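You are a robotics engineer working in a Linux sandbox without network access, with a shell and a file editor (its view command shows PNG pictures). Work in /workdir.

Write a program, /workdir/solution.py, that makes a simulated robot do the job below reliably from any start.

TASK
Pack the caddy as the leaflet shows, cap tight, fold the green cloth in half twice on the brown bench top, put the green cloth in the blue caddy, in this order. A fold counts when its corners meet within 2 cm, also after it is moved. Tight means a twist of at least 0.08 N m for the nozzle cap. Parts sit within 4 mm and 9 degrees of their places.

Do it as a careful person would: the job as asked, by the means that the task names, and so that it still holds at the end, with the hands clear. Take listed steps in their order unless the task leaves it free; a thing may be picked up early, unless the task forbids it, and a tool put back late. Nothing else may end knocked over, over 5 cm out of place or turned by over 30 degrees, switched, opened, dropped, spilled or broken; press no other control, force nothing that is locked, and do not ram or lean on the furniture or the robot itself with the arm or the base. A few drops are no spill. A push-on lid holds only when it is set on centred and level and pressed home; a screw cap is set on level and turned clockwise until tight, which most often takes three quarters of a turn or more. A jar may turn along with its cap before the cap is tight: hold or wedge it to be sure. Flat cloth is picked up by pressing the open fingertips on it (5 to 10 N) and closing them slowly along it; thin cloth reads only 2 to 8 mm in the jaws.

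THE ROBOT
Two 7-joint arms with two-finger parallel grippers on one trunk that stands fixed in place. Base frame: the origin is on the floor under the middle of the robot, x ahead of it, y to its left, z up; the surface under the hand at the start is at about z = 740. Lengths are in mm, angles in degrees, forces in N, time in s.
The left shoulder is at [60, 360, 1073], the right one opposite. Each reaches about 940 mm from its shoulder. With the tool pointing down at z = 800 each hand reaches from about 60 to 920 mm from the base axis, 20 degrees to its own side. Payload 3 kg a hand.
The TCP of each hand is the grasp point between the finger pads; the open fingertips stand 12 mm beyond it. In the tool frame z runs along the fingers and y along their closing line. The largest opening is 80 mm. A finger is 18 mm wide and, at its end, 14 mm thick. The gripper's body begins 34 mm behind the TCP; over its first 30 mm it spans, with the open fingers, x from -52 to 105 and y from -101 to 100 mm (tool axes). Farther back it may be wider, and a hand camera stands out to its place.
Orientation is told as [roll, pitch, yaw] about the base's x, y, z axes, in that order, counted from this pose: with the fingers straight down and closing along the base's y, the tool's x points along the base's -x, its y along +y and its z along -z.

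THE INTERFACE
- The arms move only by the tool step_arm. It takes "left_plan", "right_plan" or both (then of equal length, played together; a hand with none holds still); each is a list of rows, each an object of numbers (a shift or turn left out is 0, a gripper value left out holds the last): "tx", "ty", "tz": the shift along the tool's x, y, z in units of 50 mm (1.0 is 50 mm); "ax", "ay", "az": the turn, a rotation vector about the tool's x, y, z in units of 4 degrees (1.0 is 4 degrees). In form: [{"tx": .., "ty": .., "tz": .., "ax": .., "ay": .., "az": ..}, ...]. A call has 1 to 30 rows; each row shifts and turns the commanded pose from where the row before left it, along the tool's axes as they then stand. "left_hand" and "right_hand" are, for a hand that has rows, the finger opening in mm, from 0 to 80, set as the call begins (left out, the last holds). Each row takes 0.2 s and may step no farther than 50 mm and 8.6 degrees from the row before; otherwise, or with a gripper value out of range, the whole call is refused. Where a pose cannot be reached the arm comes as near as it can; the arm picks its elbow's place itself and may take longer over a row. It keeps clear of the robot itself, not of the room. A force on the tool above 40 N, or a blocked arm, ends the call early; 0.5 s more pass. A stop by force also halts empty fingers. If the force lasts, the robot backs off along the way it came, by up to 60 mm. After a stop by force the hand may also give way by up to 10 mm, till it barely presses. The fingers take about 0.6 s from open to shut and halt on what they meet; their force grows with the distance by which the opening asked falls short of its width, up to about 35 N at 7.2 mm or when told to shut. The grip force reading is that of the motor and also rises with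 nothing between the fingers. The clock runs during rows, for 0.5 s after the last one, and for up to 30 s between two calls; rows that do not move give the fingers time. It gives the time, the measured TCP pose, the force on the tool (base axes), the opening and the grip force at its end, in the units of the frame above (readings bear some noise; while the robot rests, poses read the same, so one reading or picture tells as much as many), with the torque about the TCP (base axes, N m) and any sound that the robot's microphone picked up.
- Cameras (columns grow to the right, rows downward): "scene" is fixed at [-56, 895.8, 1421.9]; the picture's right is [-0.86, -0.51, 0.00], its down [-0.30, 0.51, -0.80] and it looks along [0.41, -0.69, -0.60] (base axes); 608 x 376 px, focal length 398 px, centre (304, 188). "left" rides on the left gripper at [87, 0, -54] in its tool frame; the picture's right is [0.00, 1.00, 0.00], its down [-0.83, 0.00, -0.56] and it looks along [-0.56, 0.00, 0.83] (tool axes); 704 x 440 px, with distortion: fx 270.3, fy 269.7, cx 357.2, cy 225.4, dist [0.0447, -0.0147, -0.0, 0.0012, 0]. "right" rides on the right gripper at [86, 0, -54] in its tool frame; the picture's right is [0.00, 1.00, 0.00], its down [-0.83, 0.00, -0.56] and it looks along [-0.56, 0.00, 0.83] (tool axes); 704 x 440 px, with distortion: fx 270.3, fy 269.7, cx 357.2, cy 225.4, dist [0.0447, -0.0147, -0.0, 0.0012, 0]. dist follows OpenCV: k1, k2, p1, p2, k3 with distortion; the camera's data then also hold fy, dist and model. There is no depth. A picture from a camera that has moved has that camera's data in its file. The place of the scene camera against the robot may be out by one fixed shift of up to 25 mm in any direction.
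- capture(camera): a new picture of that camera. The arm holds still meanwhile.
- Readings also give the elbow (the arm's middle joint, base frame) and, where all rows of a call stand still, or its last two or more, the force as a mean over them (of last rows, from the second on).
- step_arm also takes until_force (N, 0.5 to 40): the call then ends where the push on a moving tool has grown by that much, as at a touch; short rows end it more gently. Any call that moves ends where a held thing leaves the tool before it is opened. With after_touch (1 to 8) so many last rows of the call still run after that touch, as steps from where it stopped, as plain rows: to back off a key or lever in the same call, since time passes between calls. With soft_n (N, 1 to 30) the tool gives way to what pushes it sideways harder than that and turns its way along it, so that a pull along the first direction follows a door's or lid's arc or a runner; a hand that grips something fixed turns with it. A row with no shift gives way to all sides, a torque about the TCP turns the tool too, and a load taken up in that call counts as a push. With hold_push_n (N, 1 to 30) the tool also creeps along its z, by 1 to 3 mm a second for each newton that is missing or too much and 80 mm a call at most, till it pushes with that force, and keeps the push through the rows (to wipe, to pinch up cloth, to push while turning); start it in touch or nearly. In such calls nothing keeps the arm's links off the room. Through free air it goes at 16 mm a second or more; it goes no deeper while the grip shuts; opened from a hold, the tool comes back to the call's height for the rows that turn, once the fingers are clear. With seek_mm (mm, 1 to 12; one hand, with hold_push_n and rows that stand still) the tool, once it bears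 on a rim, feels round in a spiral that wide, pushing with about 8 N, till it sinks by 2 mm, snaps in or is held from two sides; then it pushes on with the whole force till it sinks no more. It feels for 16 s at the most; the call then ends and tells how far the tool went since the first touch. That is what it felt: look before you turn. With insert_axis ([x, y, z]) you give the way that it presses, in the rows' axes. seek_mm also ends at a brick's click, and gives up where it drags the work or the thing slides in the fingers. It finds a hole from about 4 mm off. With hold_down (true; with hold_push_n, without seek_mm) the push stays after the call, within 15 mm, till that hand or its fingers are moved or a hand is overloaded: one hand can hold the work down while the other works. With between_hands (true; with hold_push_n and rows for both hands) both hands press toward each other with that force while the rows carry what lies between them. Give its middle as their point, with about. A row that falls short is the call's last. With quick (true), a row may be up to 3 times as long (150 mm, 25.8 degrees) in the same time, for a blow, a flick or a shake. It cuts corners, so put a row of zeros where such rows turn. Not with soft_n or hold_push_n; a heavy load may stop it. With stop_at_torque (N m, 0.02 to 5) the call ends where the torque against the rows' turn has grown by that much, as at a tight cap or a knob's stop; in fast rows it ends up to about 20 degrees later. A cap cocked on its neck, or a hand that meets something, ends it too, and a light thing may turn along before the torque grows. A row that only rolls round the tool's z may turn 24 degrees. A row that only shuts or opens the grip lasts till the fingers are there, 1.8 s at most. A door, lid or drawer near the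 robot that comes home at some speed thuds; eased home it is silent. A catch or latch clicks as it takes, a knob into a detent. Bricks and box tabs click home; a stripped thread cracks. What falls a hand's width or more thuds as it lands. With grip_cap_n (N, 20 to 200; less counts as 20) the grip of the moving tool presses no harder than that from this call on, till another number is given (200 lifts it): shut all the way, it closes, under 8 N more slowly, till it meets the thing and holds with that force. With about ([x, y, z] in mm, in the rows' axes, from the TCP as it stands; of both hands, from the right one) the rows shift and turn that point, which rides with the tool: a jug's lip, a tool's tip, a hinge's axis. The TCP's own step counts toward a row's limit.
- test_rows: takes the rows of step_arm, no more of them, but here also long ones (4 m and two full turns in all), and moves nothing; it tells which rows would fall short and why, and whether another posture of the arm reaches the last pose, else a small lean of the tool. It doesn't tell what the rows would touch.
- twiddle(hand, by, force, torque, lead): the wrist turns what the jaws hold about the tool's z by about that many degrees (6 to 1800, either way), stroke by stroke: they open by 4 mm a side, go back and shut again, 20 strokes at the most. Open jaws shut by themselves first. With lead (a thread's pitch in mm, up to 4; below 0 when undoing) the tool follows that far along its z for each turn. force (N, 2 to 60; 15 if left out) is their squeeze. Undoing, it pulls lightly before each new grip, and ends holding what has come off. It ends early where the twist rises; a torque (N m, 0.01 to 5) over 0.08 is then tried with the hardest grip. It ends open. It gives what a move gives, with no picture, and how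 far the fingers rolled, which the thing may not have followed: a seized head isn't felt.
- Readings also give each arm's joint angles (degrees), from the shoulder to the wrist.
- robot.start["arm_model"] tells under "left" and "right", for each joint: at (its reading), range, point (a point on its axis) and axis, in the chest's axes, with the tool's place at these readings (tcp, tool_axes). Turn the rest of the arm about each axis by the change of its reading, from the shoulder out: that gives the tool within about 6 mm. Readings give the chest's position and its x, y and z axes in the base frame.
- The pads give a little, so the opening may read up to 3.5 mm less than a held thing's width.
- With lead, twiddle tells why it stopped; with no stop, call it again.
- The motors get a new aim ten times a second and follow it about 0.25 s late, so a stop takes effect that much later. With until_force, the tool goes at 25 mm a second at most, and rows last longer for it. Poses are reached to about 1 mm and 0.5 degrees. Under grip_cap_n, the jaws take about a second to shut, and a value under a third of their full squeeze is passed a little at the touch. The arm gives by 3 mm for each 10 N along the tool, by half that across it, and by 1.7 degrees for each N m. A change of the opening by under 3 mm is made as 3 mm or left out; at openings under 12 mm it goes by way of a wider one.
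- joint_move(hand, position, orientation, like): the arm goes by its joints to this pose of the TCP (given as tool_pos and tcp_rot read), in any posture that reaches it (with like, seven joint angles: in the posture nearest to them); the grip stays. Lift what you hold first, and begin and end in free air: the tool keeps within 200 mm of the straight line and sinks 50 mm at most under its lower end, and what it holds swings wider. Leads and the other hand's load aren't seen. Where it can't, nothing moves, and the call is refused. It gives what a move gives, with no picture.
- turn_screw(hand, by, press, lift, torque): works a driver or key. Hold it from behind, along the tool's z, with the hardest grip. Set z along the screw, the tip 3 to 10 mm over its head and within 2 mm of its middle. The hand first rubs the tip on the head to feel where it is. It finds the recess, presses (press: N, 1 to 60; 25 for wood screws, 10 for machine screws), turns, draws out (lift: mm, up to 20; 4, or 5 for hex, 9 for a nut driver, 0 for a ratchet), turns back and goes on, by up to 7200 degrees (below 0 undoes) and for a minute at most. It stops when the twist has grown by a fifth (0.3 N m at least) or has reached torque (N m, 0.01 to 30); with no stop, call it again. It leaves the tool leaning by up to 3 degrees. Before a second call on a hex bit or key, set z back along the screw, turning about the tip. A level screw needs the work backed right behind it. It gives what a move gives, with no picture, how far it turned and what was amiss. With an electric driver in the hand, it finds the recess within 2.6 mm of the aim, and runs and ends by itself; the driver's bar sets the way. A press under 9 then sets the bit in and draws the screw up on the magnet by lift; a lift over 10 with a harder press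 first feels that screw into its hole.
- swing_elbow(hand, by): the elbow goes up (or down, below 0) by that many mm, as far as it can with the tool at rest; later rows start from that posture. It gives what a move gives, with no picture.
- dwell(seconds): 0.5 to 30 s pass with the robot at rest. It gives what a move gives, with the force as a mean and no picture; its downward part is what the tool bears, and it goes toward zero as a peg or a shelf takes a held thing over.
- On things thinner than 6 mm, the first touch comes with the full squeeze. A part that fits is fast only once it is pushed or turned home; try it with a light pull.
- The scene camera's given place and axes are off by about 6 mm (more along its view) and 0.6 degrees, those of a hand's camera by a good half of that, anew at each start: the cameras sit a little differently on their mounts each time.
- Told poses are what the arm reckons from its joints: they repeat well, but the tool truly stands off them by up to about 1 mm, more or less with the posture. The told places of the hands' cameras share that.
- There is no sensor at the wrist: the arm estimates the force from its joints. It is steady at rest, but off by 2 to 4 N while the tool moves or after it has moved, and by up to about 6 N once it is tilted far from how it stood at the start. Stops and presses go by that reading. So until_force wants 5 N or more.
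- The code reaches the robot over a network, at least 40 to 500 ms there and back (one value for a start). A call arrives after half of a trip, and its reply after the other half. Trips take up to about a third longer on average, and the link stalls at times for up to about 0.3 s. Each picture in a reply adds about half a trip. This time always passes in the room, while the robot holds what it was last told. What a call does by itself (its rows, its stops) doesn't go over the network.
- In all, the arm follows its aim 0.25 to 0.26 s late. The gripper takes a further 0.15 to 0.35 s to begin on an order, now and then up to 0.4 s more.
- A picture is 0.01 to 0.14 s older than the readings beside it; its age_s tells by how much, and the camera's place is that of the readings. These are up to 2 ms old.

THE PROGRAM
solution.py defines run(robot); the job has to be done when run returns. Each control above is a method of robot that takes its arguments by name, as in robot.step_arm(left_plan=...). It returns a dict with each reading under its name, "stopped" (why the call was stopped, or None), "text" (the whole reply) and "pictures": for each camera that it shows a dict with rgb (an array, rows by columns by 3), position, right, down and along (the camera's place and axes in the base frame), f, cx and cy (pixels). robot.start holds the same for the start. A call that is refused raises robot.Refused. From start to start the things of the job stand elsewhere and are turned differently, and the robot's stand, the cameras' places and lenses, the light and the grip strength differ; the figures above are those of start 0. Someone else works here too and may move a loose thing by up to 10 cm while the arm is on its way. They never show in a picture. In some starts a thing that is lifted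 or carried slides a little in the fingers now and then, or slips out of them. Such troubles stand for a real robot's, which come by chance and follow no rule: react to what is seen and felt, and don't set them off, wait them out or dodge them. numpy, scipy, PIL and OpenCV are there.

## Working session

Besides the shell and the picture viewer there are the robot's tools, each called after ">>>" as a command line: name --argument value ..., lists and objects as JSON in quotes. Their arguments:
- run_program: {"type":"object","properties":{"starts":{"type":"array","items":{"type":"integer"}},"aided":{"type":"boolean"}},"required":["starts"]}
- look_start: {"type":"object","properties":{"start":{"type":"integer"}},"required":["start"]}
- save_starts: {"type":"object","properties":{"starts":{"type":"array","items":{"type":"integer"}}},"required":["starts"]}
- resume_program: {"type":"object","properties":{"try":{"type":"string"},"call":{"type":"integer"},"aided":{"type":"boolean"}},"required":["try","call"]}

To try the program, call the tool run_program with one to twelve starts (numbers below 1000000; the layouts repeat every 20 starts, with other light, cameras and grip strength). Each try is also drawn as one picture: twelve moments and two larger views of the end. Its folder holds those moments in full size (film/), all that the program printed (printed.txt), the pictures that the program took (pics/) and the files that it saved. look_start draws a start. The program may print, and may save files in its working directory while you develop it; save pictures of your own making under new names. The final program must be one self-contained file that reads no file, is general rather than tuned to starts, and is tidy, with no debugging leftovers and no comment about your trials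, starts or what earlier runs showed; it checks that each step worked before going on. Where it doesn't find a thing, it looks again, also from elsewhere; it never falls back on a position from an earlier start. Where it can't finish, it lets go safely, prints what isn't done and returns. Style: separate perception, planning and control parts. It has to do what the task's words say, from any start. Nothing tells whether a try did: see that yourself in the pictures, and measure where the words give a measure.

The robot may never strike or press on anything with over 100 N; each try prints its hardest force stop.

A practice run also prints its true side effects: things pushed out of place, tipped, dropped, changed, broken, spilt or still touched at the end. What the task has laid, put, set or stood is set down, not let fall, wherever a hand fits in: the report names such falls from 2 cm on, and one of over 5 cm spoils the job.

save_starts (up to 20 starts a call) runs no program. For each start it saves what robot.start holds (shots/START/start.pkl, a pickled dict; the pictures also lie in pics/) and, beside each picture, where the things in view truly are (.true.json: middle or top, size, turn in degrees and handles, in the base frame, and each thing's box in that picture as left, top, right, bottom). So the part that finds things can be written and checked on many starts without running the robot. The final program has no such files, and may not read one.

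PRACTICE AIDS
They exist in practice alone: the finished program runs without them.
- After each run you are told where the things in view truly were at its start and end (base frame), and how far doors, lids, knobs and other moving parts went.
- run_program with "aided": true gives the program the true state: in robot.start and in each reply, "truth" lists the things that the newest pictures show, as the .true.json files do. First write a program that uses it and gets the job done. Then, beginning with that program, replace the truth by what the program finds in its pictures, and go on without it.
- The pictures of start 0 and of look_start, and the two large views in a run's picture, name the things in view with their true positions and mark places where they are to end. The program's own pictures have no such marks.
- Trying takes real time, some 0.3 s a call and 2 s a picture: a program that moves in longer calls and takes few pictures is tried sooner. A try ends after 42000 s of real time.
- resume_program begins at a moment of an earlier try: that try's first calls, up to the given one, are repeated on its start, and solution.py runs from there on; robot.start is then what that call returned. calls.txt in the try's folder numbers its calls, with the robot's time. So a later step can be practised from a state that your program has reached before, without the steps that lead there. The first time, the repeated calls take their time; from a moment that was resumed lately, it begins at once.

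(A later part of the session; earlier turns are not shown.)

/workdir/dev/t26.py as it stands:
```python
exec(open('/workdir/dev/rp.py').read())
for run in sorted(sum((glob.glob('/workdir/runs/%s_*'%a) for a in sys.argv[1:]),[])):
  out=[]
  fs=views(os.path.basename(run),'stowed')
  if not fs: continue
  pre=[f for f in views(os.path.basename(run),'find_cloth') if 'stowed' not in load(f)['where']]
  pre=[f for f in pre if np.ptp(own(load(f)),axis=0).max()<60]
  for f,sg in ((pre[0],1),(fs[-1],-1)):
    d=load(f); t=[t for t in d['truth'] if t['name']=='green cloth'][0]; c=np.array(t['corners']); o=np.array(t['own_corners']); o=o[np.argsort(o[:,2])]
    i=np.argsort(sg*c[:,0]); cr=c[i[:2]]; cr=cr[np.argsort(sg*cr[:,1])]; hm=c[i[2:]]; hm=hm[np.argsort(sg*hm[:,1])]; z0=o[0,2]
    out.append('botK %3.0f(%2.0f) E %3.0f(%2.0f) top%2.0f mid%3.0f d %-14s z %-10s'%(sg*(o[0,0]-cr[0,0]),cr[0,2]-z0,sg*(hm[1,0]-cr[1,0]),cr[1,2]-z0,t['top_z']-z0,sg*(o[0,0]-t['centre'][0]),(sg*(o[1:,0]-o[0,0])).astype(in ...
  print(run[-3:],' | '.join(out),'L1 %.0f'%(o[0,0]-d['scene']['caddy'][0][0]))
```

```bash
cd /workdir && cat src/f_packing.py src/z_run.py
```

```text
# ======================================================================================
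# The job: packing
# ======================================================================================

HAND = "right"
TIGHT = 0.14
OVERVIEWS = ((500, -150), (400, -50), (620, -250), (550, 50), (450, -350))
SURVEY = (((-110, -170, 320), 0, (-50, -170, 20)), ((-20, 20, 320), -45, (60, -120, 20)),
          ((170, -170, 330), 90, (170, -170, 20)), ((20, -380, 300), 80, (50, -200, 20)))
SECOND_SURVEY = (((-80, 120, 340), 0, (0, 120, 0)), ((150, 60, 340), 45, (200, 100, 0)),
                 ((-60, -330, 320), 0, (30, -330, 0)), ((200, -330, 330), 90, (230, -280, 0)))
SPOTS = ((0, 0), (55, 0), (-55, 0), (0, 45), (0, -45))
CORNER_SPOTS = ((85, 70), (-85, 70), (0, 75), (85, 0), (-85, 0))
SOCKET_DEPTH = INSERT_TOP - FLOOR
PECKS = [(0, 0)] + sorted(itertools.product(np.arange(-4, 5) * 1.6, (0, 1.4, -1.4)), key=lambda p: np.hypot(p[0], 3 * p[1]))


class Packer:
    """Puts the parts into the caddy in the leaflet's order, and screws the cap tight."""

    def __init__(self, body, scene):
        self.body, self.scene = body, scene
        self.held, self.tight, self.failed = None, False, []

    def undone(self):
        return [name for name in PARTS if not self.scene.seated(name) or (name == "cap" and not self.tight)]

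    def overview(self):
        for x, y in OVERVIEWS:
            view = self.body.look_from(HAND, vec(x, y, 1230), 0, vec(x - 70, y, BENCH))
            caddy, quality = find_caddy(view)
            if quality > 0.6:
                return view, caddy
        raise Trouble("the caddy is not to be seen")

    def survey(self):
        """Looks at the caddy and the bench beside it from several sides, and finds what stands there."""
        body, scene = self.body, self.scene
        body.grip([HAND], 80, rest=0)
        view, caddy = self.overview()
        views = [view]
        for stations in (SURVEY, SECOND_SURVEY):
            views += [body.look_from(HAND, caddy.p + eye, yaw, caddy.p + target) for eye, yaw, target in stations]
            mount, seen, quality = calibrate(views, caddy, scene.bodies("caddy", "leaflet"))
            if quality < 0.45:
                raise Trouble("the caddy is not where it was")
            body.mounts[HAND], scene.poses["caddy"] = mount, seen
            finder = Finder(scene, [view.mounted(body.mounts[HAND]) for view in views])
            finder.fixture("rack")
            missing = [name for name in ("leaflet", *PARTS)
                       if not (finder.part if name in PARTS else finder.fixture)(name)]
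            if not missing:
                scene.clutter = finder.clutter()
                self.tight &= scene.seated("cap")
                return
        raise Trouble(f"the {missing[0]} is not to be seen")

    def planner(self, name, *without):
        body, obstacles = self.body, Obstacles(self.scene.clouds(name, *without), self.scene.poses["caddy"])
        return PartPlanner(body.arms[HAND], body.joints(HAND), body.aim[HAND], obstacles, PARTS[name], self.failed)

    def spots(self, offsets):
        return [self.scene.poses["caddy"] @ (COMPARTMENT + (x, y, 0)) for x, y in offsets]

    def sight(self, name, frame):
        """The part's frame as the hand's camera sees it now; it must be about where it was."""
        scene, part = self.scene, PARTS[name]
        scene.poses[name], view = frame, self.body.look(HAND)
        seen, quality = best_fit(scene.refit(name, view, reaches=reaches) for reaches in ((4, 3, 2), (10, 6, 3, 2)))
        if quality < 0.5:
            others = [scene.refit(name, view, shift, (8, 5, 3, 2)) for shift in grid((-10, 11), (-10, 11), 5)]
            seen, quality = best_fit([(seen, quality)] + [(pose, merit - 0.1) for pose, merit in others])
        if quality < 0.35 or norm(seen @ part.middle - frame @ part.middle) > 12:
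            raise Trouble(f"the {name} is not where it was")
        scene.poses[name] = seen
        return seen

    def take(self, name, transfers):
        """Picks the part up by the best transfer that the arm enters, and gives that transfer."""
        body = self.body
        if not transfers:
            raise Trouble(f"the hand finds no way to take the {name}")
        transfer = transfers[body.enter_any(HAND, [transfer.route for transfer in transfers])]
        grasp, pick = transfer.grasp, transfer.pick
        body.go(HAND, *way_in(pick.tool)[:2], opening=pick.opening, length=30)
        frame = self.sight(name, pick.frame)
        self.failed.append(pick.tool)
        touched = body.go(HAND, (frame @ grasp.pose).back(35), length=6, until_force=12)
        if not touched:
            frame = self.sight(name, frame)
            tool = body.exactly(HAND, frame @ grasp.pose)
            touched = body.go(HAND, tool.back(28), tool, length=6, until_force=12)
        if touched:
            raise Trouble(f"the hand met something on its way to the {name}")
        body.grip([HAND], 0, rest=3)
        if not grasp.width - 6 < body.opening(HAND) < grasp.width + 3:
            body.grip([HAND], pick.opening)
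            raise Trouble(f"the fingers did not close on the {name}")
        del self.scene.poses[name]
        self.held = name, pick._replace(frame=frame), grasp
        body.go(HAND, tool + UP * 30, length=8)
        body.go(HAND, aloft(tool, load_of(PARTS[name], grasp)), length=25)
        self.failed.pop()
        return transfer

    def watch_grasp(self, earlier):
        """Sees how the held part sits in the fingers; gives the picture and the grasp."""
        view, (name, origin, grasp) = self.body.look(HAND), self.held
        if self.body.opening(HAND) < grasp.width / 2:
            raise Slipped(f"the {name} has left the fingers")
        grasp = refine_grasp(view, PARTS[name], grasp, earlier)
        self.held = name, origin, grasp
        return view.among([(PARTS[name].shape, view.tool @ grasp.pose.inverse())]), grasp

    def bring(self, place):
        """Carries the held part over a place; gives a picture from there and the grasp."""
        start, (name, _, grasp) = self.body.aim[HAND], self.held
        self.body.go(HAND, aloft(place.tool, load_of(PARTS[name], grasp)) + UP * 10, length=35)
        return self.watch_grasp(start)

    def follow_caddy(self, view):
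        """Sights the caddy, if enough of it is in the picture; it must be about where it was."""
        if match_edges(view.among(self.scene.bodies("caddy")), CADDY, self.scene.poses["caddy"], 2).weights.sum() > 120:
            seen, quality = self.scene.refit("caddy", view)
            if quality < 0.45:
                raise Trouble("the caddy is not where it was")
            self.scene.shift_caddy(seen)

    def let_go(self, name, frame, opening):
        """Leaves the part in this frame and takes the hand away; gives a picture taken on the way."""
        body = self.body
        body.grip([HAND], opening)
        self.held, self.scene.poses[name], tool = None, frame, body.aim[HAND]
        if name == "cap" and self.cap_on_neck():
            # The ribbed cap can cling to a pad; rocking the open hand sheds it.
            body.go(HAND, tool @ Pose(R=turn(Y, 28 if tool.R[2, 0] < 0.25 else -28)), tool, angle=5)
        out = way_out(tool)
        body.go(HAND, out[0], length=12)
        view = body.look(HAND)
        body.withdraw(HAND, *out[1:])
        return view

    def set_down(self, place, in_caddy=False):
        view, grasp = self.bring(place)
        if in_caddy:
            self.follow_caddy(view)
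        tool = place.frame @ grasp.pose
        self.body.go(HAND, tool + UP * 30, length=25)
        self.body.go(HAND, tool + UP * 5, length=4, until_force=6)
        self.body.go(HAND, tool + UP * -1, length=1.5, until_force=6)
        self.let_go(self.held[0], place.frame, place.opening)

    def set_aside(self, name, transfers):
        self.set_down(self.take(name, transfers).place, in_caddy=True)

    def aim_at(self, name, place, height):
        """Holds the part at this height over its seat, and gives its frame and the tool's pose at the seat."""
        twin = self.scene.seat(name).inverse() @ place.frame
        view, grasp = self.bring(place)
        self.follow_caddy(view)
        self.body.go(HAND, self.scene.seat(name) @ twin @ grasp.pose + UP * height, length=25)
        view, grasp = self.watch_grasp(view.tool)
        self.follow_caddy(view)
        return self.scene.seat(name) @ twin, self.scene.seat(name) @ twin @ grasp.pose

    def push_in(self, tool, depth):
        """Lowers the held part into a hole of this depth; where it meets the rim, it feels for the hole."""
        body = self.body
        body.go(HAND, body.exactly(HAND, tool + UP * (depth + 5)), length=8)
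        centre, closing = body.exactly(HAND, tool), tool.R[:, 1]
        for k, (across, along) in enumerate(PECKS):
            aim = centre + np.cross(closing, UP) * across + closing * along
            if k:
                body.go(HAND, body.aim[HAND].at_height(aim.p[2] + depth + 4), aim + UP * (depth + 4), length=6)
            touched = body.go(HAND, aim + UP * (depth + 3), aim + UP * (depth - 8), length=1.5, until_force=6)
            if touched and k == 0:
                body.call("step_arm", [HAND], **{HAND + "_plan": [{}] * 3}, hold_push_n=8, seek_mm=4,
                          insert_axis=(tool.R.T @ -UP).tolist())
                aim = body.aim[HAND].at_height(aim.p[2])
            if body.pose(HAND).p[2] - tool.p[2] < depth - 6:
                if body.pose(HAND).p[2] - tool.p[2] > 1.5:
                    body.go(HAND, aim + UP * 0.3, length=2.5, until_force=8)
                if body.pose(HAND).p[2] - tool.p[2] < depth - 10:
                    return
        raise Trouble(f"the {self.held[0]} does not go in")

    def insert(self, name, transfers):
        place = self.take(name, transfers).place
        frame, tool = self.aim_at(name, place, SOCKET_DEPTH + 26)
        self.push_in(tool, SOCKET_DEPTH)
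        self.check_seat(name, self.let_go(name, frame, place.opening))

    def check_seat(self, name, view):
        if self.scene.refit(name, view, spread=(1, 1, 0.7, 1, 1, 2))[1] < 0.4:
            raise Trouble(f"the {name} does not show in its seat")

    def cap_on_neck(self):
        return norm(self.scene.poses["cap"].p - self.scene.seat("cap").p) < CAP_LOOSE + 4

    def set_on(self, name, transfers):
        """Sets the cap on the bottle's neck."""
        body, place, neck = self.body, self.take(name, transfers).place, BOTTLE.height - CAP_SEAT
        frame, tool = self.aim_at(name, place, neck + 15)
        body.go(HAND, body.exactly(HAND, tool + UP * (neck + 4)), length=6)
        if not body.go(HAND, body.exactly(HAND, tool + UP * -2), length=1.2, until_force=5):
            raise Trouble("the cap did not meet the bottle")
        self.check_seat(name, self.let_go(name, frame + UP * CAP_LOOSE, place.opening))

    def tighten(self):
        """Takes the cap from above, and turns it till it is tight and down on the neck."""
        body, scene = self.body, self.scene
        tool = Pose(scene.poses["cap"].p + UP * 15, tool_axes(0))
        body.reach(HAND, hub(tool))
        body.go(HAND, tool.back(STAND_OFF), opening=44, length=30)
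        cap = self.sight("cap", scene.poses["cap"])
        tool = body.exactly(HAND, tool + flat(cap.p - tool.p))
        if body.go(HAND, tool.back(35), tool, length=6, until_force=12):
            raise Trouble("the hand met something on its way to the cap")
        body.call("twiddle", [HAND], hand=HAND, by=1040, force=15, torque=TIGHT, lead=3)
        self.tight = "rose to the torque" in body.reading["text"]
        self.check_seat("cap", self.let_go("cap", scene.seat("cap"), 46))

    def boxed_in(self, name, *without):
        planner, rest = self.planner(name, *without), self.scene.poses[name]
        return not planner.picks(rest) and not planner.makeshift_picks(rest)

    def bottle_would_bar_cap(self):
        scene, bottle = self.scene, self.scene.poses["bottle"]
        scene.poses["bottle"] = scene.seat("bottle")
        barred = self.boxed_in("cap")
        scene.poses["bottle"] = bottle
        return barred

    def make_room(self, name):
        """Sets aside a loose part that stands in the way of the hand."""
        scene, loose = self.scene, [other for other in self.undone() if other != name]
        blockers = [other for other in loose if not self.boxed_in(name, other)]
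        for pair in itertools.combinations(loose, 2):
            blockers = blockers or (() if self.boxed_in(name, *pair) else pair)
        for other in blockers:
            transfers = self.planner(other).aside(scene.poses[other], self.spots(CORNER_SPOTS), scene.seat(other))
            if transfers:
                return self.set_aside(other, transfers)
        raise Trouble(f"the hand finds no way to take the {name}")

    def step(self, name):
        """Does the next thing that is needed to get the part into its seat."""
        if name == "cap" and self.cap_on_neck():
            return self.tighten()
        early = name == "bottle" and self.bottle_would_bar_cap()
        name = "cap" if early else name
        if self.boxed_in(name):
            return self.make_room(name)
        planner, rest, goal = self.planner(name), self.scene.poses[name], self.scene.seat(name)
        transfers = [] if early else planner.direct(rest, goal)
        if not transfers or transfers[0].cost > 30:
            others = planner.aside(rest, self.spots(SPOTS), goal)
            if others and (not transfers or others[0].cost + 15 < transfers[0].cost):
                return self.set_aside(name, others)
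        (self.set_on if name == "cap" else self.insert)(name, transfers)

    def recover(self, trouble):
        """Puts back what is still held, and takes the hand into free air."""
        body = self.body
        if self.held and not isinstance(trouble, Slipped) and body.opening(HAND) > 2:
            with contextlib.suppress(Trouble):
                name, origin, grasp = self.held
                body.withdraw(HAND, aloft(body.aim[HAND], load_of(PARTS[name], grasp)))
                if self.scene.freedom(name, origin.frame) is SLOTTED:
                    tool = origin.frame @ self.bring(origin)[1].pose
                    body.go(HAND, tool + UP * 50, length=25)
                    self.push_in(tool, RACK_TOP - RACK_FLOOR)
                    self.let_go(name, origin.frame, origin.opening)
                else:
                    self.set_down(origin)
        if self.held:
            self.held = None
            body.grip([HAND], min(body.opening(HAND) + 12, 80))
        if aloft(body.aim[HAND]).p[2] > body.aim[HAND].p[2]:
            body.withdraw(HAND, *way_out(body.aim[HAND]))

    def run(self):
        """True once a survey shows every part in its seat."""
        self.body.park("left")
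        for _ in range(8):
            try:
                self.survey()
                if not self.undone():
                    return True
                for _ in range(14):
                    if self.undone():
                        self.step(self.undone()[0])
            except Trouble as trouble:
                print("Packing:", trouble)
                with contextlib.suppress(Trouble):
                    self.recover(trouble)
        return False


def run(robot):
    body, scene = Body(robot), Scene()
    packer, folder = Packer(body, scene), Folder(body, scene)
    if not packer.run():
        print("Not done: packing the caddy (" + ", ".join(packer.undone()) + "), folding the cloth, stowing it.")
    elif not folder.run():
        print("Not done:", "folding the cloth, stowing it." if folder.folds < 2 else "stowing the cloth.")
    else:
        print("Done.")
    for hand in HANDS:
        with contextlib.suppress(Trouble):
            body.park(hand)
```

```bash
cd /workdir && cat src/e_control.py src/c_sight.py; cat dev/log.py dev/xc.py dev/x20.py dev/x22.py
```

```text
# ======================================================================================
# Control
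# ======================================================================================


class Trouble(Exception):
    """A step went wrong; it may be tried again."""


class Slipped(Trouble):
    """The held thing has left the fingers."""


class OutOfReach(Trouble):
    """The arm came only near to a pose."""


class Body:
    """The robot's arms and cameras, driven by poses."""

    def __init__(self, robot):
        self.robot, self.reading = robot, robot.start
        self.arms = {hand: Arm(robot.start, hand) for hand in HANDS}
        self.mounts = {hand: Pose() for hand in HANDS}
        self.aim = {hand: self.pose(hand) for hand in HANDS}

    def pose(self, hand):
        angles = Rotation.from_euler("xyz", self.reading[hand + "_tcp_rot"], degrees=True)
        return Pose(self.reading[hand + "_tool_pos"], angles.as_matrix() @ TOOL_DOWN)

    def joints(self, hand):
        return np.array(self.reading[hand + "_joint angles"], float)

    def opening(self, hand):
        return self.reading[hand + "_grip_width"]

    def look(self, hand):
        picture = self.robot.capture(camera=hand)["pictures"][hand]
        return View(picture, self.mounts[hand], self.pose(hand), self.opening(hand))

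    def call(self, control, hands, **arguments):
        """Uses a control that leaves the hands wherever it ends."""
        try:
            self.reading = getattr(self.robot, control)(**arguments)
        except self.robot.Refused as refusal:
            raise Trouble(f"{control} was refused: {refusal}")
        self.aim.update({hand: self.pose(hand) for hand in hands})

    def rows(self, ways, length, angle):
        """Equally many rows for each hand, through the poses of its way."""
        here, rows = {hand: self.aim[hand] for hand in ways}, {hand: [] for hand in ways}
        for poses in zip(*ways.values()):
            count = max(len(here[hand].steps_to(pose, length, angle)) for hand, pose in zip(ways, poses))
            for hand, pose in zip(ways, poses):
                stops = [here[hand].toward(pose, k / count) for k in range(count + 1)]
                for step in (a.inverse() @ b for a, b in zip(stops, stops[1:])):
                    numbers = [*step.p / 50, *rotation_vector(step.R) / 4]
                    rows[hand].append(dict(zip(("tx", "ty", "tz", "ax", "ay", "az"), map(float, numbers))))
                here[hand] = pose
        return rows

    def move(self, ways, length=45, angle=8, opening=None, rest=0, **options):
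        """Leads the hands through their ways together. True if that ended early at the touch asked for."""
        rows = {hand: plan + [{}] * rest for hand, plan in self.rows(ways, length, angle).items()}
        if opening is not None:
            options.update({hand + "_hand": float(opening) for hand in ways})
        for first in range(0, len(next(iter(rows.values()))), 30):
            self.call("step_arm", ways, **{hand + "_plan": rows[hand][first:first + 30] for hand in ways}, **options)
            stopped = self.reading["stopped"]
            if stopped and "left the tool" in stopped:
                raise Slipped("the held thing left the fingers")
            if stopped and "until_force" in options and ("as was asked" in stopped or "its limit" in stopped):
                return True
            if stopped:
                raise Trouble(stopped)
            if "out of reach" in self.reading["text"]:
                raise OutOfReach("a pose was out of reach")
        for hand, way in ways.items():
            if "hold_push_n" not in options and norm(self.aim[hand].p - way[-1].p) < 8:
                self.aim[hand] = way[-1]
        return False

    def go(self, hand, *poses, **options):
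        return self.move({hand: poses}, **options)

    def exactly(self, hand, pose):
        """The aim under which the hand, which stands a little off its aim, comes to the pose."""
        now, aim = self.pose(hand), self.aim[hand]
        return Pose(pose.p + aim.p - now.p, aim.R @ now.R.T @ pose.R)

    def grip(self, hands, opening, rest=2, **options):
        """Sets the fingers. A jolt as they meet a thing stops the call, so it is given once more."""
        try:
            self.move({hand: [self.aim[hand]] for hand in hands}, opening=opening, rest=rest, **options)
        except Trouble:
            self.move({hand: [self.aim[hand]] for hand in hands}, opening=opening, rest=rest, **options)

    def withdraw(self, hand, *poses):
        """Goes through the poses into free air, as far as the arm can."""
        for pose in poses:
            with contextlib.suppress(OutOfReach):
                self.go(hand, pose, length=30)

    def enter(self, hand, route):
        """Takes the hand from free air to the first pose of a route, in the route's posture."""
        first = route.way[0]
        if route.by_rows:
            self.go(hand, first)
            return
        self.withdraw(hand, hub(self.aim[hand]))
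        angles = Rotation.from_matrix(first.R @ TOOL_DOWN).as_euler("xyz", degrees=True)
        self.call("joint_move", [hand], hand=hand, position=first.p.tolist(), orientation=angles.tolist(),
                  like=route.joints.tolist())

    def enter_any(self, hand, routes):
        """Enters the first of the routes that the robot takes, and gives its index."""
        for k, route in enumerate(routes[:6]):
            try:
                self.enter(hand, route if k == 0 else route._replace(by_rows=False))
                return k
            except Trouble:
                continue
        raise Trouble("the arm found no way there")

    def reach(self, hand, pose):
        """From free air to another pose in free air."""
        arm, state = self.arms[hand], (self.joints(hand), self.aim[hand])
        routes = arm.routes([[pose]], *state, by_rows_only=True)[0]
        if not routes or routes[0].cost > 3:
            routes = arm.routes([[hub(pose), pose]], *state)[0]
        if len(routes[self.enter_any(hand, routes)].way) > 1:
            self.go(hand, pose)

    def look_from(self, hand, eye, yaw, target):
        self.reach(hand, viewpoint(self.arms[hand], eye, yaw, target))
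        return self.look(hand)

    def park(self, hand):
        pose = Pose(PARKING[hand], tool_axes(0))
        if len(self.aim[hand].steps_to(pose, 20, 10)) > 1:
            self.reach(hand, pose)


Bench = namedtuple("Bench", "near left")


def around(mask, distance):
    return cv2.distanceTransform(np.uint8(~mask), cv2.DIST_L2, 5) <= distance


def closed(mask, radius):
    return ~around(~around(mask, radius), radius)


class TopView:
    """Pictures of the bench redrawn as seen from straight above, one cell a millimetre, x down and y across."""

    ORIGIN, SIZE = vec(130, -420, 0), (960, 1220)

    def __init__(self, views, level=BENCH + 2):
        points = np.stack(np.meshgrid(*map(np.arange, self.SIZE), [level], indexing="ij"), -1)[:, :, 0] + self.ORIGIN
        total, count = 0, 0
        for view in views:
            clear = np.ones(view.rgb.shape[:2], np.uint8)
            for shape, pose in view.blockers:
                for solid in shape.solids:
                    cv2.fillConvexPoly(clear, cv2.convexHull(np.int32(view.pixels(pose @ solid.corners))), 0)
            pixels = view.pixels(points)
            seen = view.within(pixels) & (view.sample(pixels, cv2.erode(clear, np.ones((9, 9)))) > 0)
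            total = total + seen[..., None] * view.sample(pixels, np.dstack([view.chroma, view.rgb[..., 1]]))
            count = count + seen
        self.eye, self.seen, self.x = views[0].pose.p, count > 0, points[..., 0]
        self.redness, self.yellowness, self.brightness = np.moveaxis(total / np.maximum(count, 1)[..., None], 2, 0)
        self.greenness = (self.yellowness - self.redness) / 2
        green = (self.greenness > 0.22) & (self.yellowness > 0.09) & (self.redness < -0.12)
        _, labels, stats, middles = cv2.connectedComponentsWithStats(np.uint8(green))
        areas = stats[:, cv2.CC_STAT_AREA]
        self.green = green & ((areas > 15) & (areas < 8000))[labels]
        self.squares = middles[(areas > 250) & (areas < 2500)]

    def cloth_outline(self, bench):
        """Points round the patch with the most green squares, and which of them lie where the sight ends."""
        checked = closed(self.green, 9)
        stripes = checked & ~around(self.green, 3) & self.seen
        if stripes.sum() < 300:
            raise Trouble("the cloth is not to be seen")
        redness, yellowness, brightness = (np.median(values[stripes])
                                           for values in (self.redness, self.yellowness, self.brightness))
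        on_brown = (self.redness < redness + 0.15) & (self.yellowness > yellowness - 0.13)
        over_floor = self.greenness > (yellowness - redness) / 2 - 0.045
        pale = np.where(self.x > bench.near + 3, on_brown, over_floor) & around(self.green, 20) & self.seen
        pale &= self.brightness > 0.5 * brightness
        mask = cv2.morphologyEx(np.uint8(checked | pale), cv2.MORPH_OPEN, np.ones((3, 3))) > 0
        contour = max(cv2.findContours(np.uint8(closed(mask, 10)), cv2.RETR_EXTERNAL, cv2.CHAIN_APPROX_NONE)[0],
                      key=lambda line: sum(cv2.pointPolygonTest(line, tuple(p), False) > 0 for p in self.squares))
        y, x = contour[:, 0].T
        return np.c_[x, y, 0 * x] + self.ORIGIN, around(~self.seen, 3)[x, y]

    def agrees(self, earlier, place, slack):
        """Whether the green squares round a place lie where they lay in an earlier view."""
        x, y = np.maximum((place - self.ORIGIN)[:2].astype(int) - 150, 0)
        now, before = (mask[x:x + 300, y:y + 300] for mask in (self.green & earlier.seen, around(earlier.green, slack)))
        return now.sum() > 1000 and before[now].mean() > 0.9

    def bench(self, caddy):
        """The x of the brown top's near edge and the y of its left edge."""
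        def last_brown(redness, seen):
            profile = np.array([np.percentile(line[shown], 80) if shown.sum() > 60 else np.nan
                                for line, shown in zip(redness, seen)])
            drops = np.nan_to_num(profile[:-6] - profile[6:])
            if drops.max() < 0.07:
                raise Trouble("the bench's edge is not to be seen")
            return drops.argmax() + 3

        x, y = (caddy.p - self.ORIGIN)[:2].astype(int)
        maps = cv2.GaussianBlur(self.redness, (0, 0), 1.5), ~around(~self.seen, 6) & ~around(self.green, 22)
        edge = x - last_brown(*(values[x::-1, y + 170:y + 600] for values in maps))
        left = y + 400 + last_brown(*(values[edge + 10:x + 350, y + 400:].T for values in maps))
        return Bench(*self.ORIGIN[:2] + (edge, left))


def corner(outline, first, second):
    """The corner of an outline toward two directions, by the sides that meet there."""
    a, b = outline @ first, outline @ second
    tip = np.argmax(a + b)
    sides = [np.append(along[(np.abs(along[tip] - along) < 16) & (np.abs(across[tip] - across - 19) < 14)], along[tip])
             for along, across in ((a, b), (b, a))]
    return first * np.percentile(sides[0], 65) + second * np.percentile(sides[1], 65)


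class Cloth:
    """The cloth as a four-cornered patch.

    Its long side runs along `ahead`. corners[end, side]: 1 is the end ahead and the side to the left, -1 the other.
    """

    def __init__(self, top, outline, ahead, bench):
        _, size, angle = cv2.minAreaRect(np.float32(outline[:, :2]))
        along = max([direction(angle + 90 * k) for k in range(4) if size[k % 2] > max(size) - 55], key=ahead.dot)
        self.top, self.corners = top, {}
        for end, side in itertools.product((-1, 1), repeat=2):
            point = corner(outline, along * end, np.cross(UP, along) * side)
            droop = DROOP * max(bench.near - point[0], 0)
            point = point + flat(point - top.eye) * droop / (top.eye[2] - BENCH)
            self.corners[end, side] = point - X * droop * DROOP / 2
        self.overhang = bench.near - min(point[0] for point in self.corners.values())
        length, width = (sum(key[k] * point for key, point in self.corners.items()) / 2 for k in (0, 1))
        self.centre, self.size = sum(self.corners.values()) / 4, vec(norm(length), norm(width))
        self.ahead = unit(length + np.cross(width, UP))
        self.fullness = cv2.contourArea(np.float32(outline[:, :2])) / self.size.prod()

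    def unroll(self, end, lengths):
        """An end that hangs down is seen short: its corners are set by the usual lengths of the sides."""
        for side, length in zip((-1, 1), lengths):
            reach = self.corners[end, side] - self.corners[-end, side]
            self.corners[end, side] = self.corners[end, side] + unit(reach) * np.clip(length - norm(reach), -3, 30)
        self.centre = sum(self.corners.values()) / 4

    def measures(self, size):
        return (np.abs(self.size - size) < 35).all() and 0.82 < self.fullness < 1.15

    def middle_of(self, end):
        return (self.corners[end, -1] + self.corners[end, 1]) / 2


# ---------------- dev: logging
import os,re,time,pickle,builtins,traceback,sys
np.set_printoptions(precision=1,suppress=True,linewidth=220)
_log=open('log.txt','a',buffering=1); T0=time.time()
def log(*a): builtins.print(*a,file=_log)
def start_no():
    m=re.search(r'start(\d+)',os.getcwd()); return int(m.group(1)) if m else -1
def where(): return '>'.join(f.name for f in traceback.extract_stack() if f.filename==__file__ and f.name not in ('where','run','wrapped','call','move','go','__call__','<lambda>','traced','_run'))
def ps(T): return '%s/%s'%(np.round(T.p,1),np.round([heading(T.R[:,0]) if T.R[2,2]>.7 else heading(T.R[:,2]),np.degrees(np.arccos(np.clip(T.R[2,2],-1,1)))],1)) if T is not None else 'None'
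class Spy:
    def __init__(s,r): s.r=r; s.start=dict(r.start); s.start.setdefault('arm_model',pickle.load(open('/workdir/shots/0/start.pkl','rb'))['arm_model']); s.Refused=r.Refused; s.n=0; s.k=0; s.last=r.start; s.truth=r.start.get('truth'); globals()['SPY']=s
    def __getattr__(s,name):
        def wrapped(**kw):
            try: r=getattr(s.r,name)(**kw)
            except s.r.Refused as e: log('   REFUSED',name,e); raise
            s.n+=1; s.truth=r.get('truth',s.truth)
            if name=='capture':
                cam=kw['camera']; pic=dict(r['pictures'][cam]); pic['rgb']=cv2.imencode('.png',pic['rgb'])[1]
                pickle.dump(dict(pic=pic,cam=cam,where=where(),truth=s.truth,name=globals().get('NOW'),reading={k:v for k,v in s.last.items() if k not in('pictures','truth')},mount=[(m.p,m.R) for m in [BODY.mounts.get(cam,Pose())]][0],scene={k:(v.p,v.R) for k,v in SCENE.poses.items()}),open('v%03d.pkl'%s.k,'wb'))
                log('   #%d pic v%03d'%(s.n,s.k),where()); s.k+=1; return r
            s.last=r; hs=[h for h in HANDS if h+'_plan' in kw or kw.get('hand')==h]
            ex=[l for l in r['text'].split('\n') if l and not re.match(r'(left_|right_|time|chest|left joints|right joints|stops so far|stopped: None)',l)]
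            log('   #%d %s t%.0f(%d)'%(s.n,name[:5],r['time'],time.time()-T0),where().split('>')[-1],{k:v for k,v in kw.items() if k in('until_force','hold_push_n','seek_mm')} or '',*['%s %s %s F%s w%s q%s'%(h[0],r[h+'_tool_pos'],r[h+'_tcp_rot'],r[h+'_ft_force'],r[h+'_grip_width'],np.round(r[h+'_joint angles']).astype(int).tolist()) for h in hs],ex or '')
            return r
        return wrapped
def trace(owner,name,show=None,before=None):
    f=owner[name] if isinstance(owner,dict) else getattr(owner,name)
    def traced(*a,**k):
        if before: before(*a,**k)
        t=time.process_time()
        try: r=f(*a,**k)
        except Exception as e: log('!!',name,type(e).__name__,e); raise
        if show: log(name,show(r,*a,**k),'[%.1fs]'%(time.process_time()-t))
        return r
    if isinstance(owner,dict): owner[name]=traced
    else: setattr(owner,name,traced)
TN={'bottle':'square bottle','cap':'nozzle cap','brush':'round brush','pencil':'flat pencil','first pad':'clamp pad','second pad':'clamp pad','caddy':'blue caddy','leaflet':'leaflet'}
def tru(name,pose):
    if not SPY.truth or name not in TN or pose is None: return ''
    c=pose@(PARTS[name].middle if name in PARTS else UP*21); ts=[t for t in SPY.truth if t['name']==TN[name] and 'centre' in t]
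    if not ts: return 'unseen'
    t=min(ts,key=lambda t:norm(c-t['centre'])); return 'err %s true %s yaw %s tilt %s'%(c-t['centre'],t['centre'],t['yaw'],t['tilt'])
dd=lambda T:'(%d,%d)'%(wrap(heading(T.R[:,1])-90),round(np.degrees(np.arctan2(-T.R[2,0],-T.R[2,2]))))
def show_plan(r,*a,**k): return 'NONE' if not r else 'n%d c%.0f w%.0f/%d %s %s rows %s'%(len(r),r[0].cost,r[0].grasp.width,r[0].pick.opening,dd(r[0].pick.tool),dd(r[0].place.tool),r[0].route.by_rows)
G=globals()
trace(PartPlanner,'direct',show_plan); trace(PartPlanner,'aside',show_plan)
trace(Scene,'refit',lambda r,s,n,*a,**k:'%s %s q%.2f %s'%(n,ps(r[0]),r[1],tru(n,r[0])))
trace(G,'refine_grasp',lambda r,v,p,g,e:'d %s %s'%((r.pose.inverse()@g.pose).p,tru(NOW,v.tool@r.pose.inverse())))
trace(G,'calibrate',lambda r,*a:'%s %s %s q%.2f'%(r[0].p,np.round(rotation_vector(r[0].R),2).tolist(),ps(r[1]),r[2]))
trace(Packer,'take',None,lambda s,n,t:(G.update(NOW=n),log('== TAKE',n)))
trace(Finder,'enter',lambda r,s,n,p,q,least=0:'%s %s q%.2f %s'%(n,ps(p),q,tru(n,p) if n in PARTS else ''))
trace(Packer,'recover',None,lambda s,t:log('== RECOVER',t))
trace(Body,'__init__',None,lambda s,r:G.update(BODY=s)); trace(Scene,'__init__',None,lambda s:G.update(SCENE=s))
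_run=run
def run(robot):
    try: _run(Spy(robot))
    except Exception: log(traceback.format_exc()); builtins.print('CRASH',traceback.format_exc()[-200:])
def restore(run,k,body,scene):
    d=pickle.load(open('/workdir/runs/%s/v%03d.pkl'%(run,k),'rb')); body.mounts[d['cam']]=Pose(*d['mount']); scene.poses.update({n:Pose(*v) for n,v in d['scene'].items()})
def truths(*names): log('TRUTH',[(t['name'],t.get('centre'),t.get('yaw'),t.get('tilt')) for t in SPY.truth or [] if any(n in t['name'] for n in names)])

# ---------------- dev: cloth only
def own():
    t=[t for t in SPY.truth or [] if t['name']=='green cloth']
    return np.array(t[0]['own_corners']) if t else None
def spr(c): return round(norm(c[:,None]-c[None],axis=2).max(),1)
def show_cloth(c,F):
    o=own(); 
    if o is None: return 'size %s'%c.size
    e=[(p-o[norm(flat(o)-p,axis=1).argmin()])[:2].round().astype(int).tolist() for p in c.corners.values() if norm(flat(o)-p,axis=1).min()<30]
    s='size %s full %.2f centre %s head %.1f err %s own %s'%(c.size,c.fullness,c.centre[:2],heading(c.ahead),e,o.round().astype(int).tolist())
    if c.measures(STRIP): s+=' FOLD1 %s'%[(o[i]-o[j])[:2].round().astype(int).tolist() for i in range(4) for j in range(4) if norm(o[i]-o[j])<100 and o[i,2]>o[j,2]]
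    if c.measures(PACKET): i=np.argsort(o[:,2]); s+=' SPREAD %s %s'%(spr(o),(o[i]-o[i[0]])[1:].round().astype(int).tolist())
    return s
def sd(d,k): return 'NONE' if not d else 'c%.0f n%d %s '%(d[0].cost,len(d),np.round(d[0].label) if d[0].label else '')+' '.join('%s%.0f%s%s'%(h[0],r.cost,dd(r.way[k]),r.way[k].p.round().astype(int)) for h,r in d[0].routes.items())
trace(Folder,'find_cloth',show_cloth)
trace(Folder,'prepare',lambda r,F:'%s err %s'%(F.bench,np.array(F.bench)-F.scene.poses['caddy'].p[:2]-(-175,645)))
trace(Folder,'far_corners',lambda r,F:'%s own %s'%(r,own().round().astype(int).tolist()))
trace(Folder,'clamp',lambda r,F,c,d:'w %s own %s'%([F.body.opening(h) for h in HANDS],own().round().astype(int).tolist()))
trace(ClothPlanner,'first_fold',lambda r,*a,**k:sd(r,2)); trace(ClothPlanner,'second_fold',lambda r,*a,**k:sd(r,9)); trace(ClothPlanner,'stowing',lambda r,*a,**k:sd(r,13))
trace(ClothPlanner,'shoves',lambda s,*a:'NONE' if not s else 'c%.0f %s %s->%s to %s %.0f'%(s[0].cost,s[0].hand,dd(s[0].route.way[1]),dd(s[0].route.way[-1]),s[0].after.p.round(),heading(s[0].after.R[:,0])))
trace(Folder,'recover',None,lambda s:log('== RECOVER'))
def _run(robot):
    body,scene=Body(robot),Scene(); P=Packer(body,scene); body.park('left'); view,caddy=P.overview()
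    views=[view]+[body.look_from(HAND,caddy.p+e,y,caddy.p+t) for e,y,t in SURVEY[:2]]
    body.mounts[HAND],scene.poses['caddy'],q=calibrate(views,caddy)
    for k in PARTS: scene.poses[k]=scene.seat(k)
    F=Folder(body,scene)
    rec=F.recover
    def stop():
        rec(); G['NT']=G.get('NT',0)+1
        if NT>=3: raise SystemExit
    F.recover=stop
    try: print('RESULT',F.run(),spr(own()))
    except SystemExit: print('gave up')
# corner traces
def st(tag):
    o=own()
    if o is None or spr(o)>110: return
    if 'IDX' not in G: G['IDX']=np.argsort(o[:,2])
    i=IDX; log('ST',tag,'L1',o[i[0]].round().astype(int).tolist(),(o[i[1:]]-o[i[0]]).round().astype(int).tolist(),spr(o))
_move=Body.move
def move(s,*a,**k):
    try: return _move(s,*a,**k)
    finally:
        w=where().split('>')
        if not {'reach','enter','park'}&set(w): st('>'.join(w[-2:]))
Body.move=move
```

```bash
cd /workdir; cat dev/stl.sh; dev/stl.sh 050; python3 dev/t26.py 050
```

```text
#!/bin/bash
# stl.sh RUN : corner offsets at: landing, after fold 2, at the clamp, before release, end
for d in /workdir/runs/$1*; do python3 - $d <<'P'
import sys,re
L=open(sys.argv[1]+'/log.txt').read().split('\n'); S=[l for l in L if l.startswith('ST ')]
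def last(tag,k=-1):
    s=[l for l in S if l.split()[1]==tag]
    return re.sub(r'\s+','',s[k].split('] ',1)[1].rsplit(' ',1)[0])[1:-1]+' '+s[k].split()[-1] if s else '-'
def l1(tag,k): 
    s=[l for l in S if l.split()[1]==tag]; return [int(v) for v in re.findall(r'-?\d+',s[k].split('L1')[1])[:2]] if s else [0,0]
a,b=l1('step>fold_strip',0),l1('step>fold_strip',-1)
f2=[l for l in L if l.startswith('second_fold')]; lean=re.findall(r',-(\d+)\)',f2[-1]) if f2 else ''
print(sys.argv[1].split('start')[1],*lean,'drag',b[0]-a[0],b[1]-a[1],'F2',last('step>fold_strip'),'| CL',last('clamp>grip'),'w',*[re.search(r'\[(.*?)\]',l).group(1).replace(', ','/') for l in L if l.startswith('clamp w')],'| END',last('stow>play'),'sh',sum(l.startswith('shoves') for l in L))
P
done
620 drag 16 0 F2 [6,-4,1],[18,5,13],[23,-5,1] 23.6 | CL - w 2.6/2.6 | END - sh 8
621 drag 8 -1 F2 [7,-2,1],[14,-1,6],[23,-5,6] 24.3 | CL [-8,2,1],[-16,3,5],[-24,8,4] 25.6 w 2.7/2.4 3.9/3.9 | END [-2,2,1],[-1,8,6],[-16,6,6] 18.1 sh 4
623 drag 14 -6 F2 [4,-4,2],[6,-6,3],[-5,-4,5] 11.4 | CL [-5,4,3],[-7,6,5],[1,7,5] 10.5 w 2.5/2.5 4.2/4.2 | END [1,3,2],[0,5,4],[15,9,6] 18.5 sh 2
624 drag 14 4 F2 [6,-1,2],[-9,2,8],[3,-2,3] 16.4 | CL [-6,3,3],[6,1,3],[-3,4,4] 12.2 w 2.7/2.7 3.8/4.4 | END [-1,-5,1],[24,4,8],[12,0,3] 27.5 sh 4
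625 drag 10 4 F2 [6,-1,2],[12,-3,3],[4,2,5] 12.7 | CL [-6,1,2],[-11,3,4],[-4,0,3] 12.1 w 2.7/2.7 4.7/4.3 | END [9,2,2],[8,4,3],[21,4,7] 22.5 sh 2
626 drag 5 1 F2 [7,-1,1],[20,-8,1],[16,-2,5] 21.6 | CL [-8,0,0],[-23,6,3],[-19,2,4] 24.0 w 2.9/2.6 4.5/4.2 | END [-2,1,2],[-13,7,3],[-7,7,5] 15.1 sh 3
627 drag 11 2 F2 [5,-1,2],[12,11,3],[2,11,9] 16.6 | CL [-5,1,1],[-13,-11,-1],[-4,-9,-1] 17.1 w 2.8/2.8 3.8/4.2 | END [15,3,2],[17,-8,4],[30,-4,5] 30.7 sh 3
629 drag 11 -6 F2 [7,-2,2],[9,-3,3],[5,2,5] 9.9 | CL [-7,1,1],[-9,2,3],[-4,-1,3] 9.7 w 2.8/2.5 4.3/4.3 | END [2,2,1],[4,5,3],[15,5,7] 17.3 sh 2
630 drag 12 0 F2 [6,-2,1],[14,-8,3],[16,0,3] 16.4 | CL [-6,3,1],[-14,10,5],[-17,5,5] 18.4 w 2.7/2.7 4.2/4.2 | END [-1,2,2],[-4,9,3],[-5,6,5] 10.3 sh 2
632 drag 21 9 F2 [6,1,2],[-3,-1,11],[5,-3,3] 12.9 | CL [-7,0,1],[1,3,4],[-6,5,4] 9.1 w 2.7/2.5 4.0/4.2 | END [5,2,2],[17,1,8],[9,5,4] 18.8 sh 3
634 drag 6 0 F2 [11,2,0],[12,9,8],[17,4,4] 17.9 | CL [-11,-2,0],[-14,-9,0],[-18,-4,1] 18.5 w 2.9/2.6 4.2/4.2 | END [-4,-1,1],[3,-1,7],[-6,0,4] 9.5 sh 3
635 drag 10 1 F2 [6,-1,1],[17,-9,2],[12,-3,4] 19.3 | CL [-7,1,1],[-18,9,5],[-17,4,5] 20.7 w 2.7/2.7 4.2/4.2 | END [0,1,2],[-8,7,3],[-5,6,5] 11.0 sh 3
621 botK 173( 2) E 183( 6) top32 mid 78 d [ 7 23 14]     z [1 6 6]    | botK 180(16) E 189(11) top22 mid 87 d [ 2 16  1]     z [1 6 6]    L1 -88
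623 botK 188(13) E 193(11) top24 mid 77 d [ 4  6 -5]     z [2 3 5]    | botK 197( 1) E 190(19) top25 mid 95 d [ -1   0 -15]  z [2 4 6]    L1 -97
624 botK 193( 0) E 198(18) top20 mid 94 d [ 6  3 -9]     z [2 3 8]    | botK 192(22) E 203(14) top38 mid112 d [  1 -12 -24]  z [1 3 8]    L1 -116
625 botK 188(11) E 198(10) top27 mid 92 d [ 6 12  4]     z [2 3 5]    | botK 200( 0) E 185(17) top27 mid107 d [ -9  -8 -21]  z [2 3 7]    L1 -109
626 botK 172( 6) E 180( 6) top27 mid 75 d [20  7 16]     z [1 1 5]    | botK 183(16) E 190(16) top27 mid 85 d [ 2 13  7]     z [2 3 5]    L1 -84
627 botK 189(11) E 193(21) top29 mid 88 d [ 5 12  2]     z [2 3 9]    | botK 194(18) E 209(10) top26 mid110 d [-15 -17 -30]  z [2 4 5]    L1 -111
629 botK 187( 8) E 186(24) top24 mid 72 d [7 9 5]        z [2 3 5]    | botK 197( 3) E 193(18) top23 mid 98 d [ -2  -4 -15]  z [1 3 7]    L1 -100
630 botK 177(20) E 182( 6) top28 mid 83 d [ 6 14 16]     z [1 3 3]    | botK 190(11) E 193(13) top25 mid 92 d [1 4 5]        z [2 3 5]    L1 -92
632 botK 187( 8) E 195( 9) top28 mid 98 d [ 6  5 -3]     z [ 2  3 11] | botK 195( 0) E 201(16) top21 mid108 d [ -5  -9 -17]  z [2 4 8]    L1 -107
634 botK 179(14) E 191(16) top27 mid 76 d [11 17 12]     z [0 4 8]    | botK 194( 3) E 194( 9) top32 mid 93 d [ 4  6 -3]     z [1 4 7]    L1 -94
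635 botK 175( 4) E 185(15) top23 mid 80 d [ 6 17 12]     z [1 2 4]    | botK 184(16) E 192(10) top23 mid 92 d [0 8 5]        z [2 3 5]    L1 -92
```

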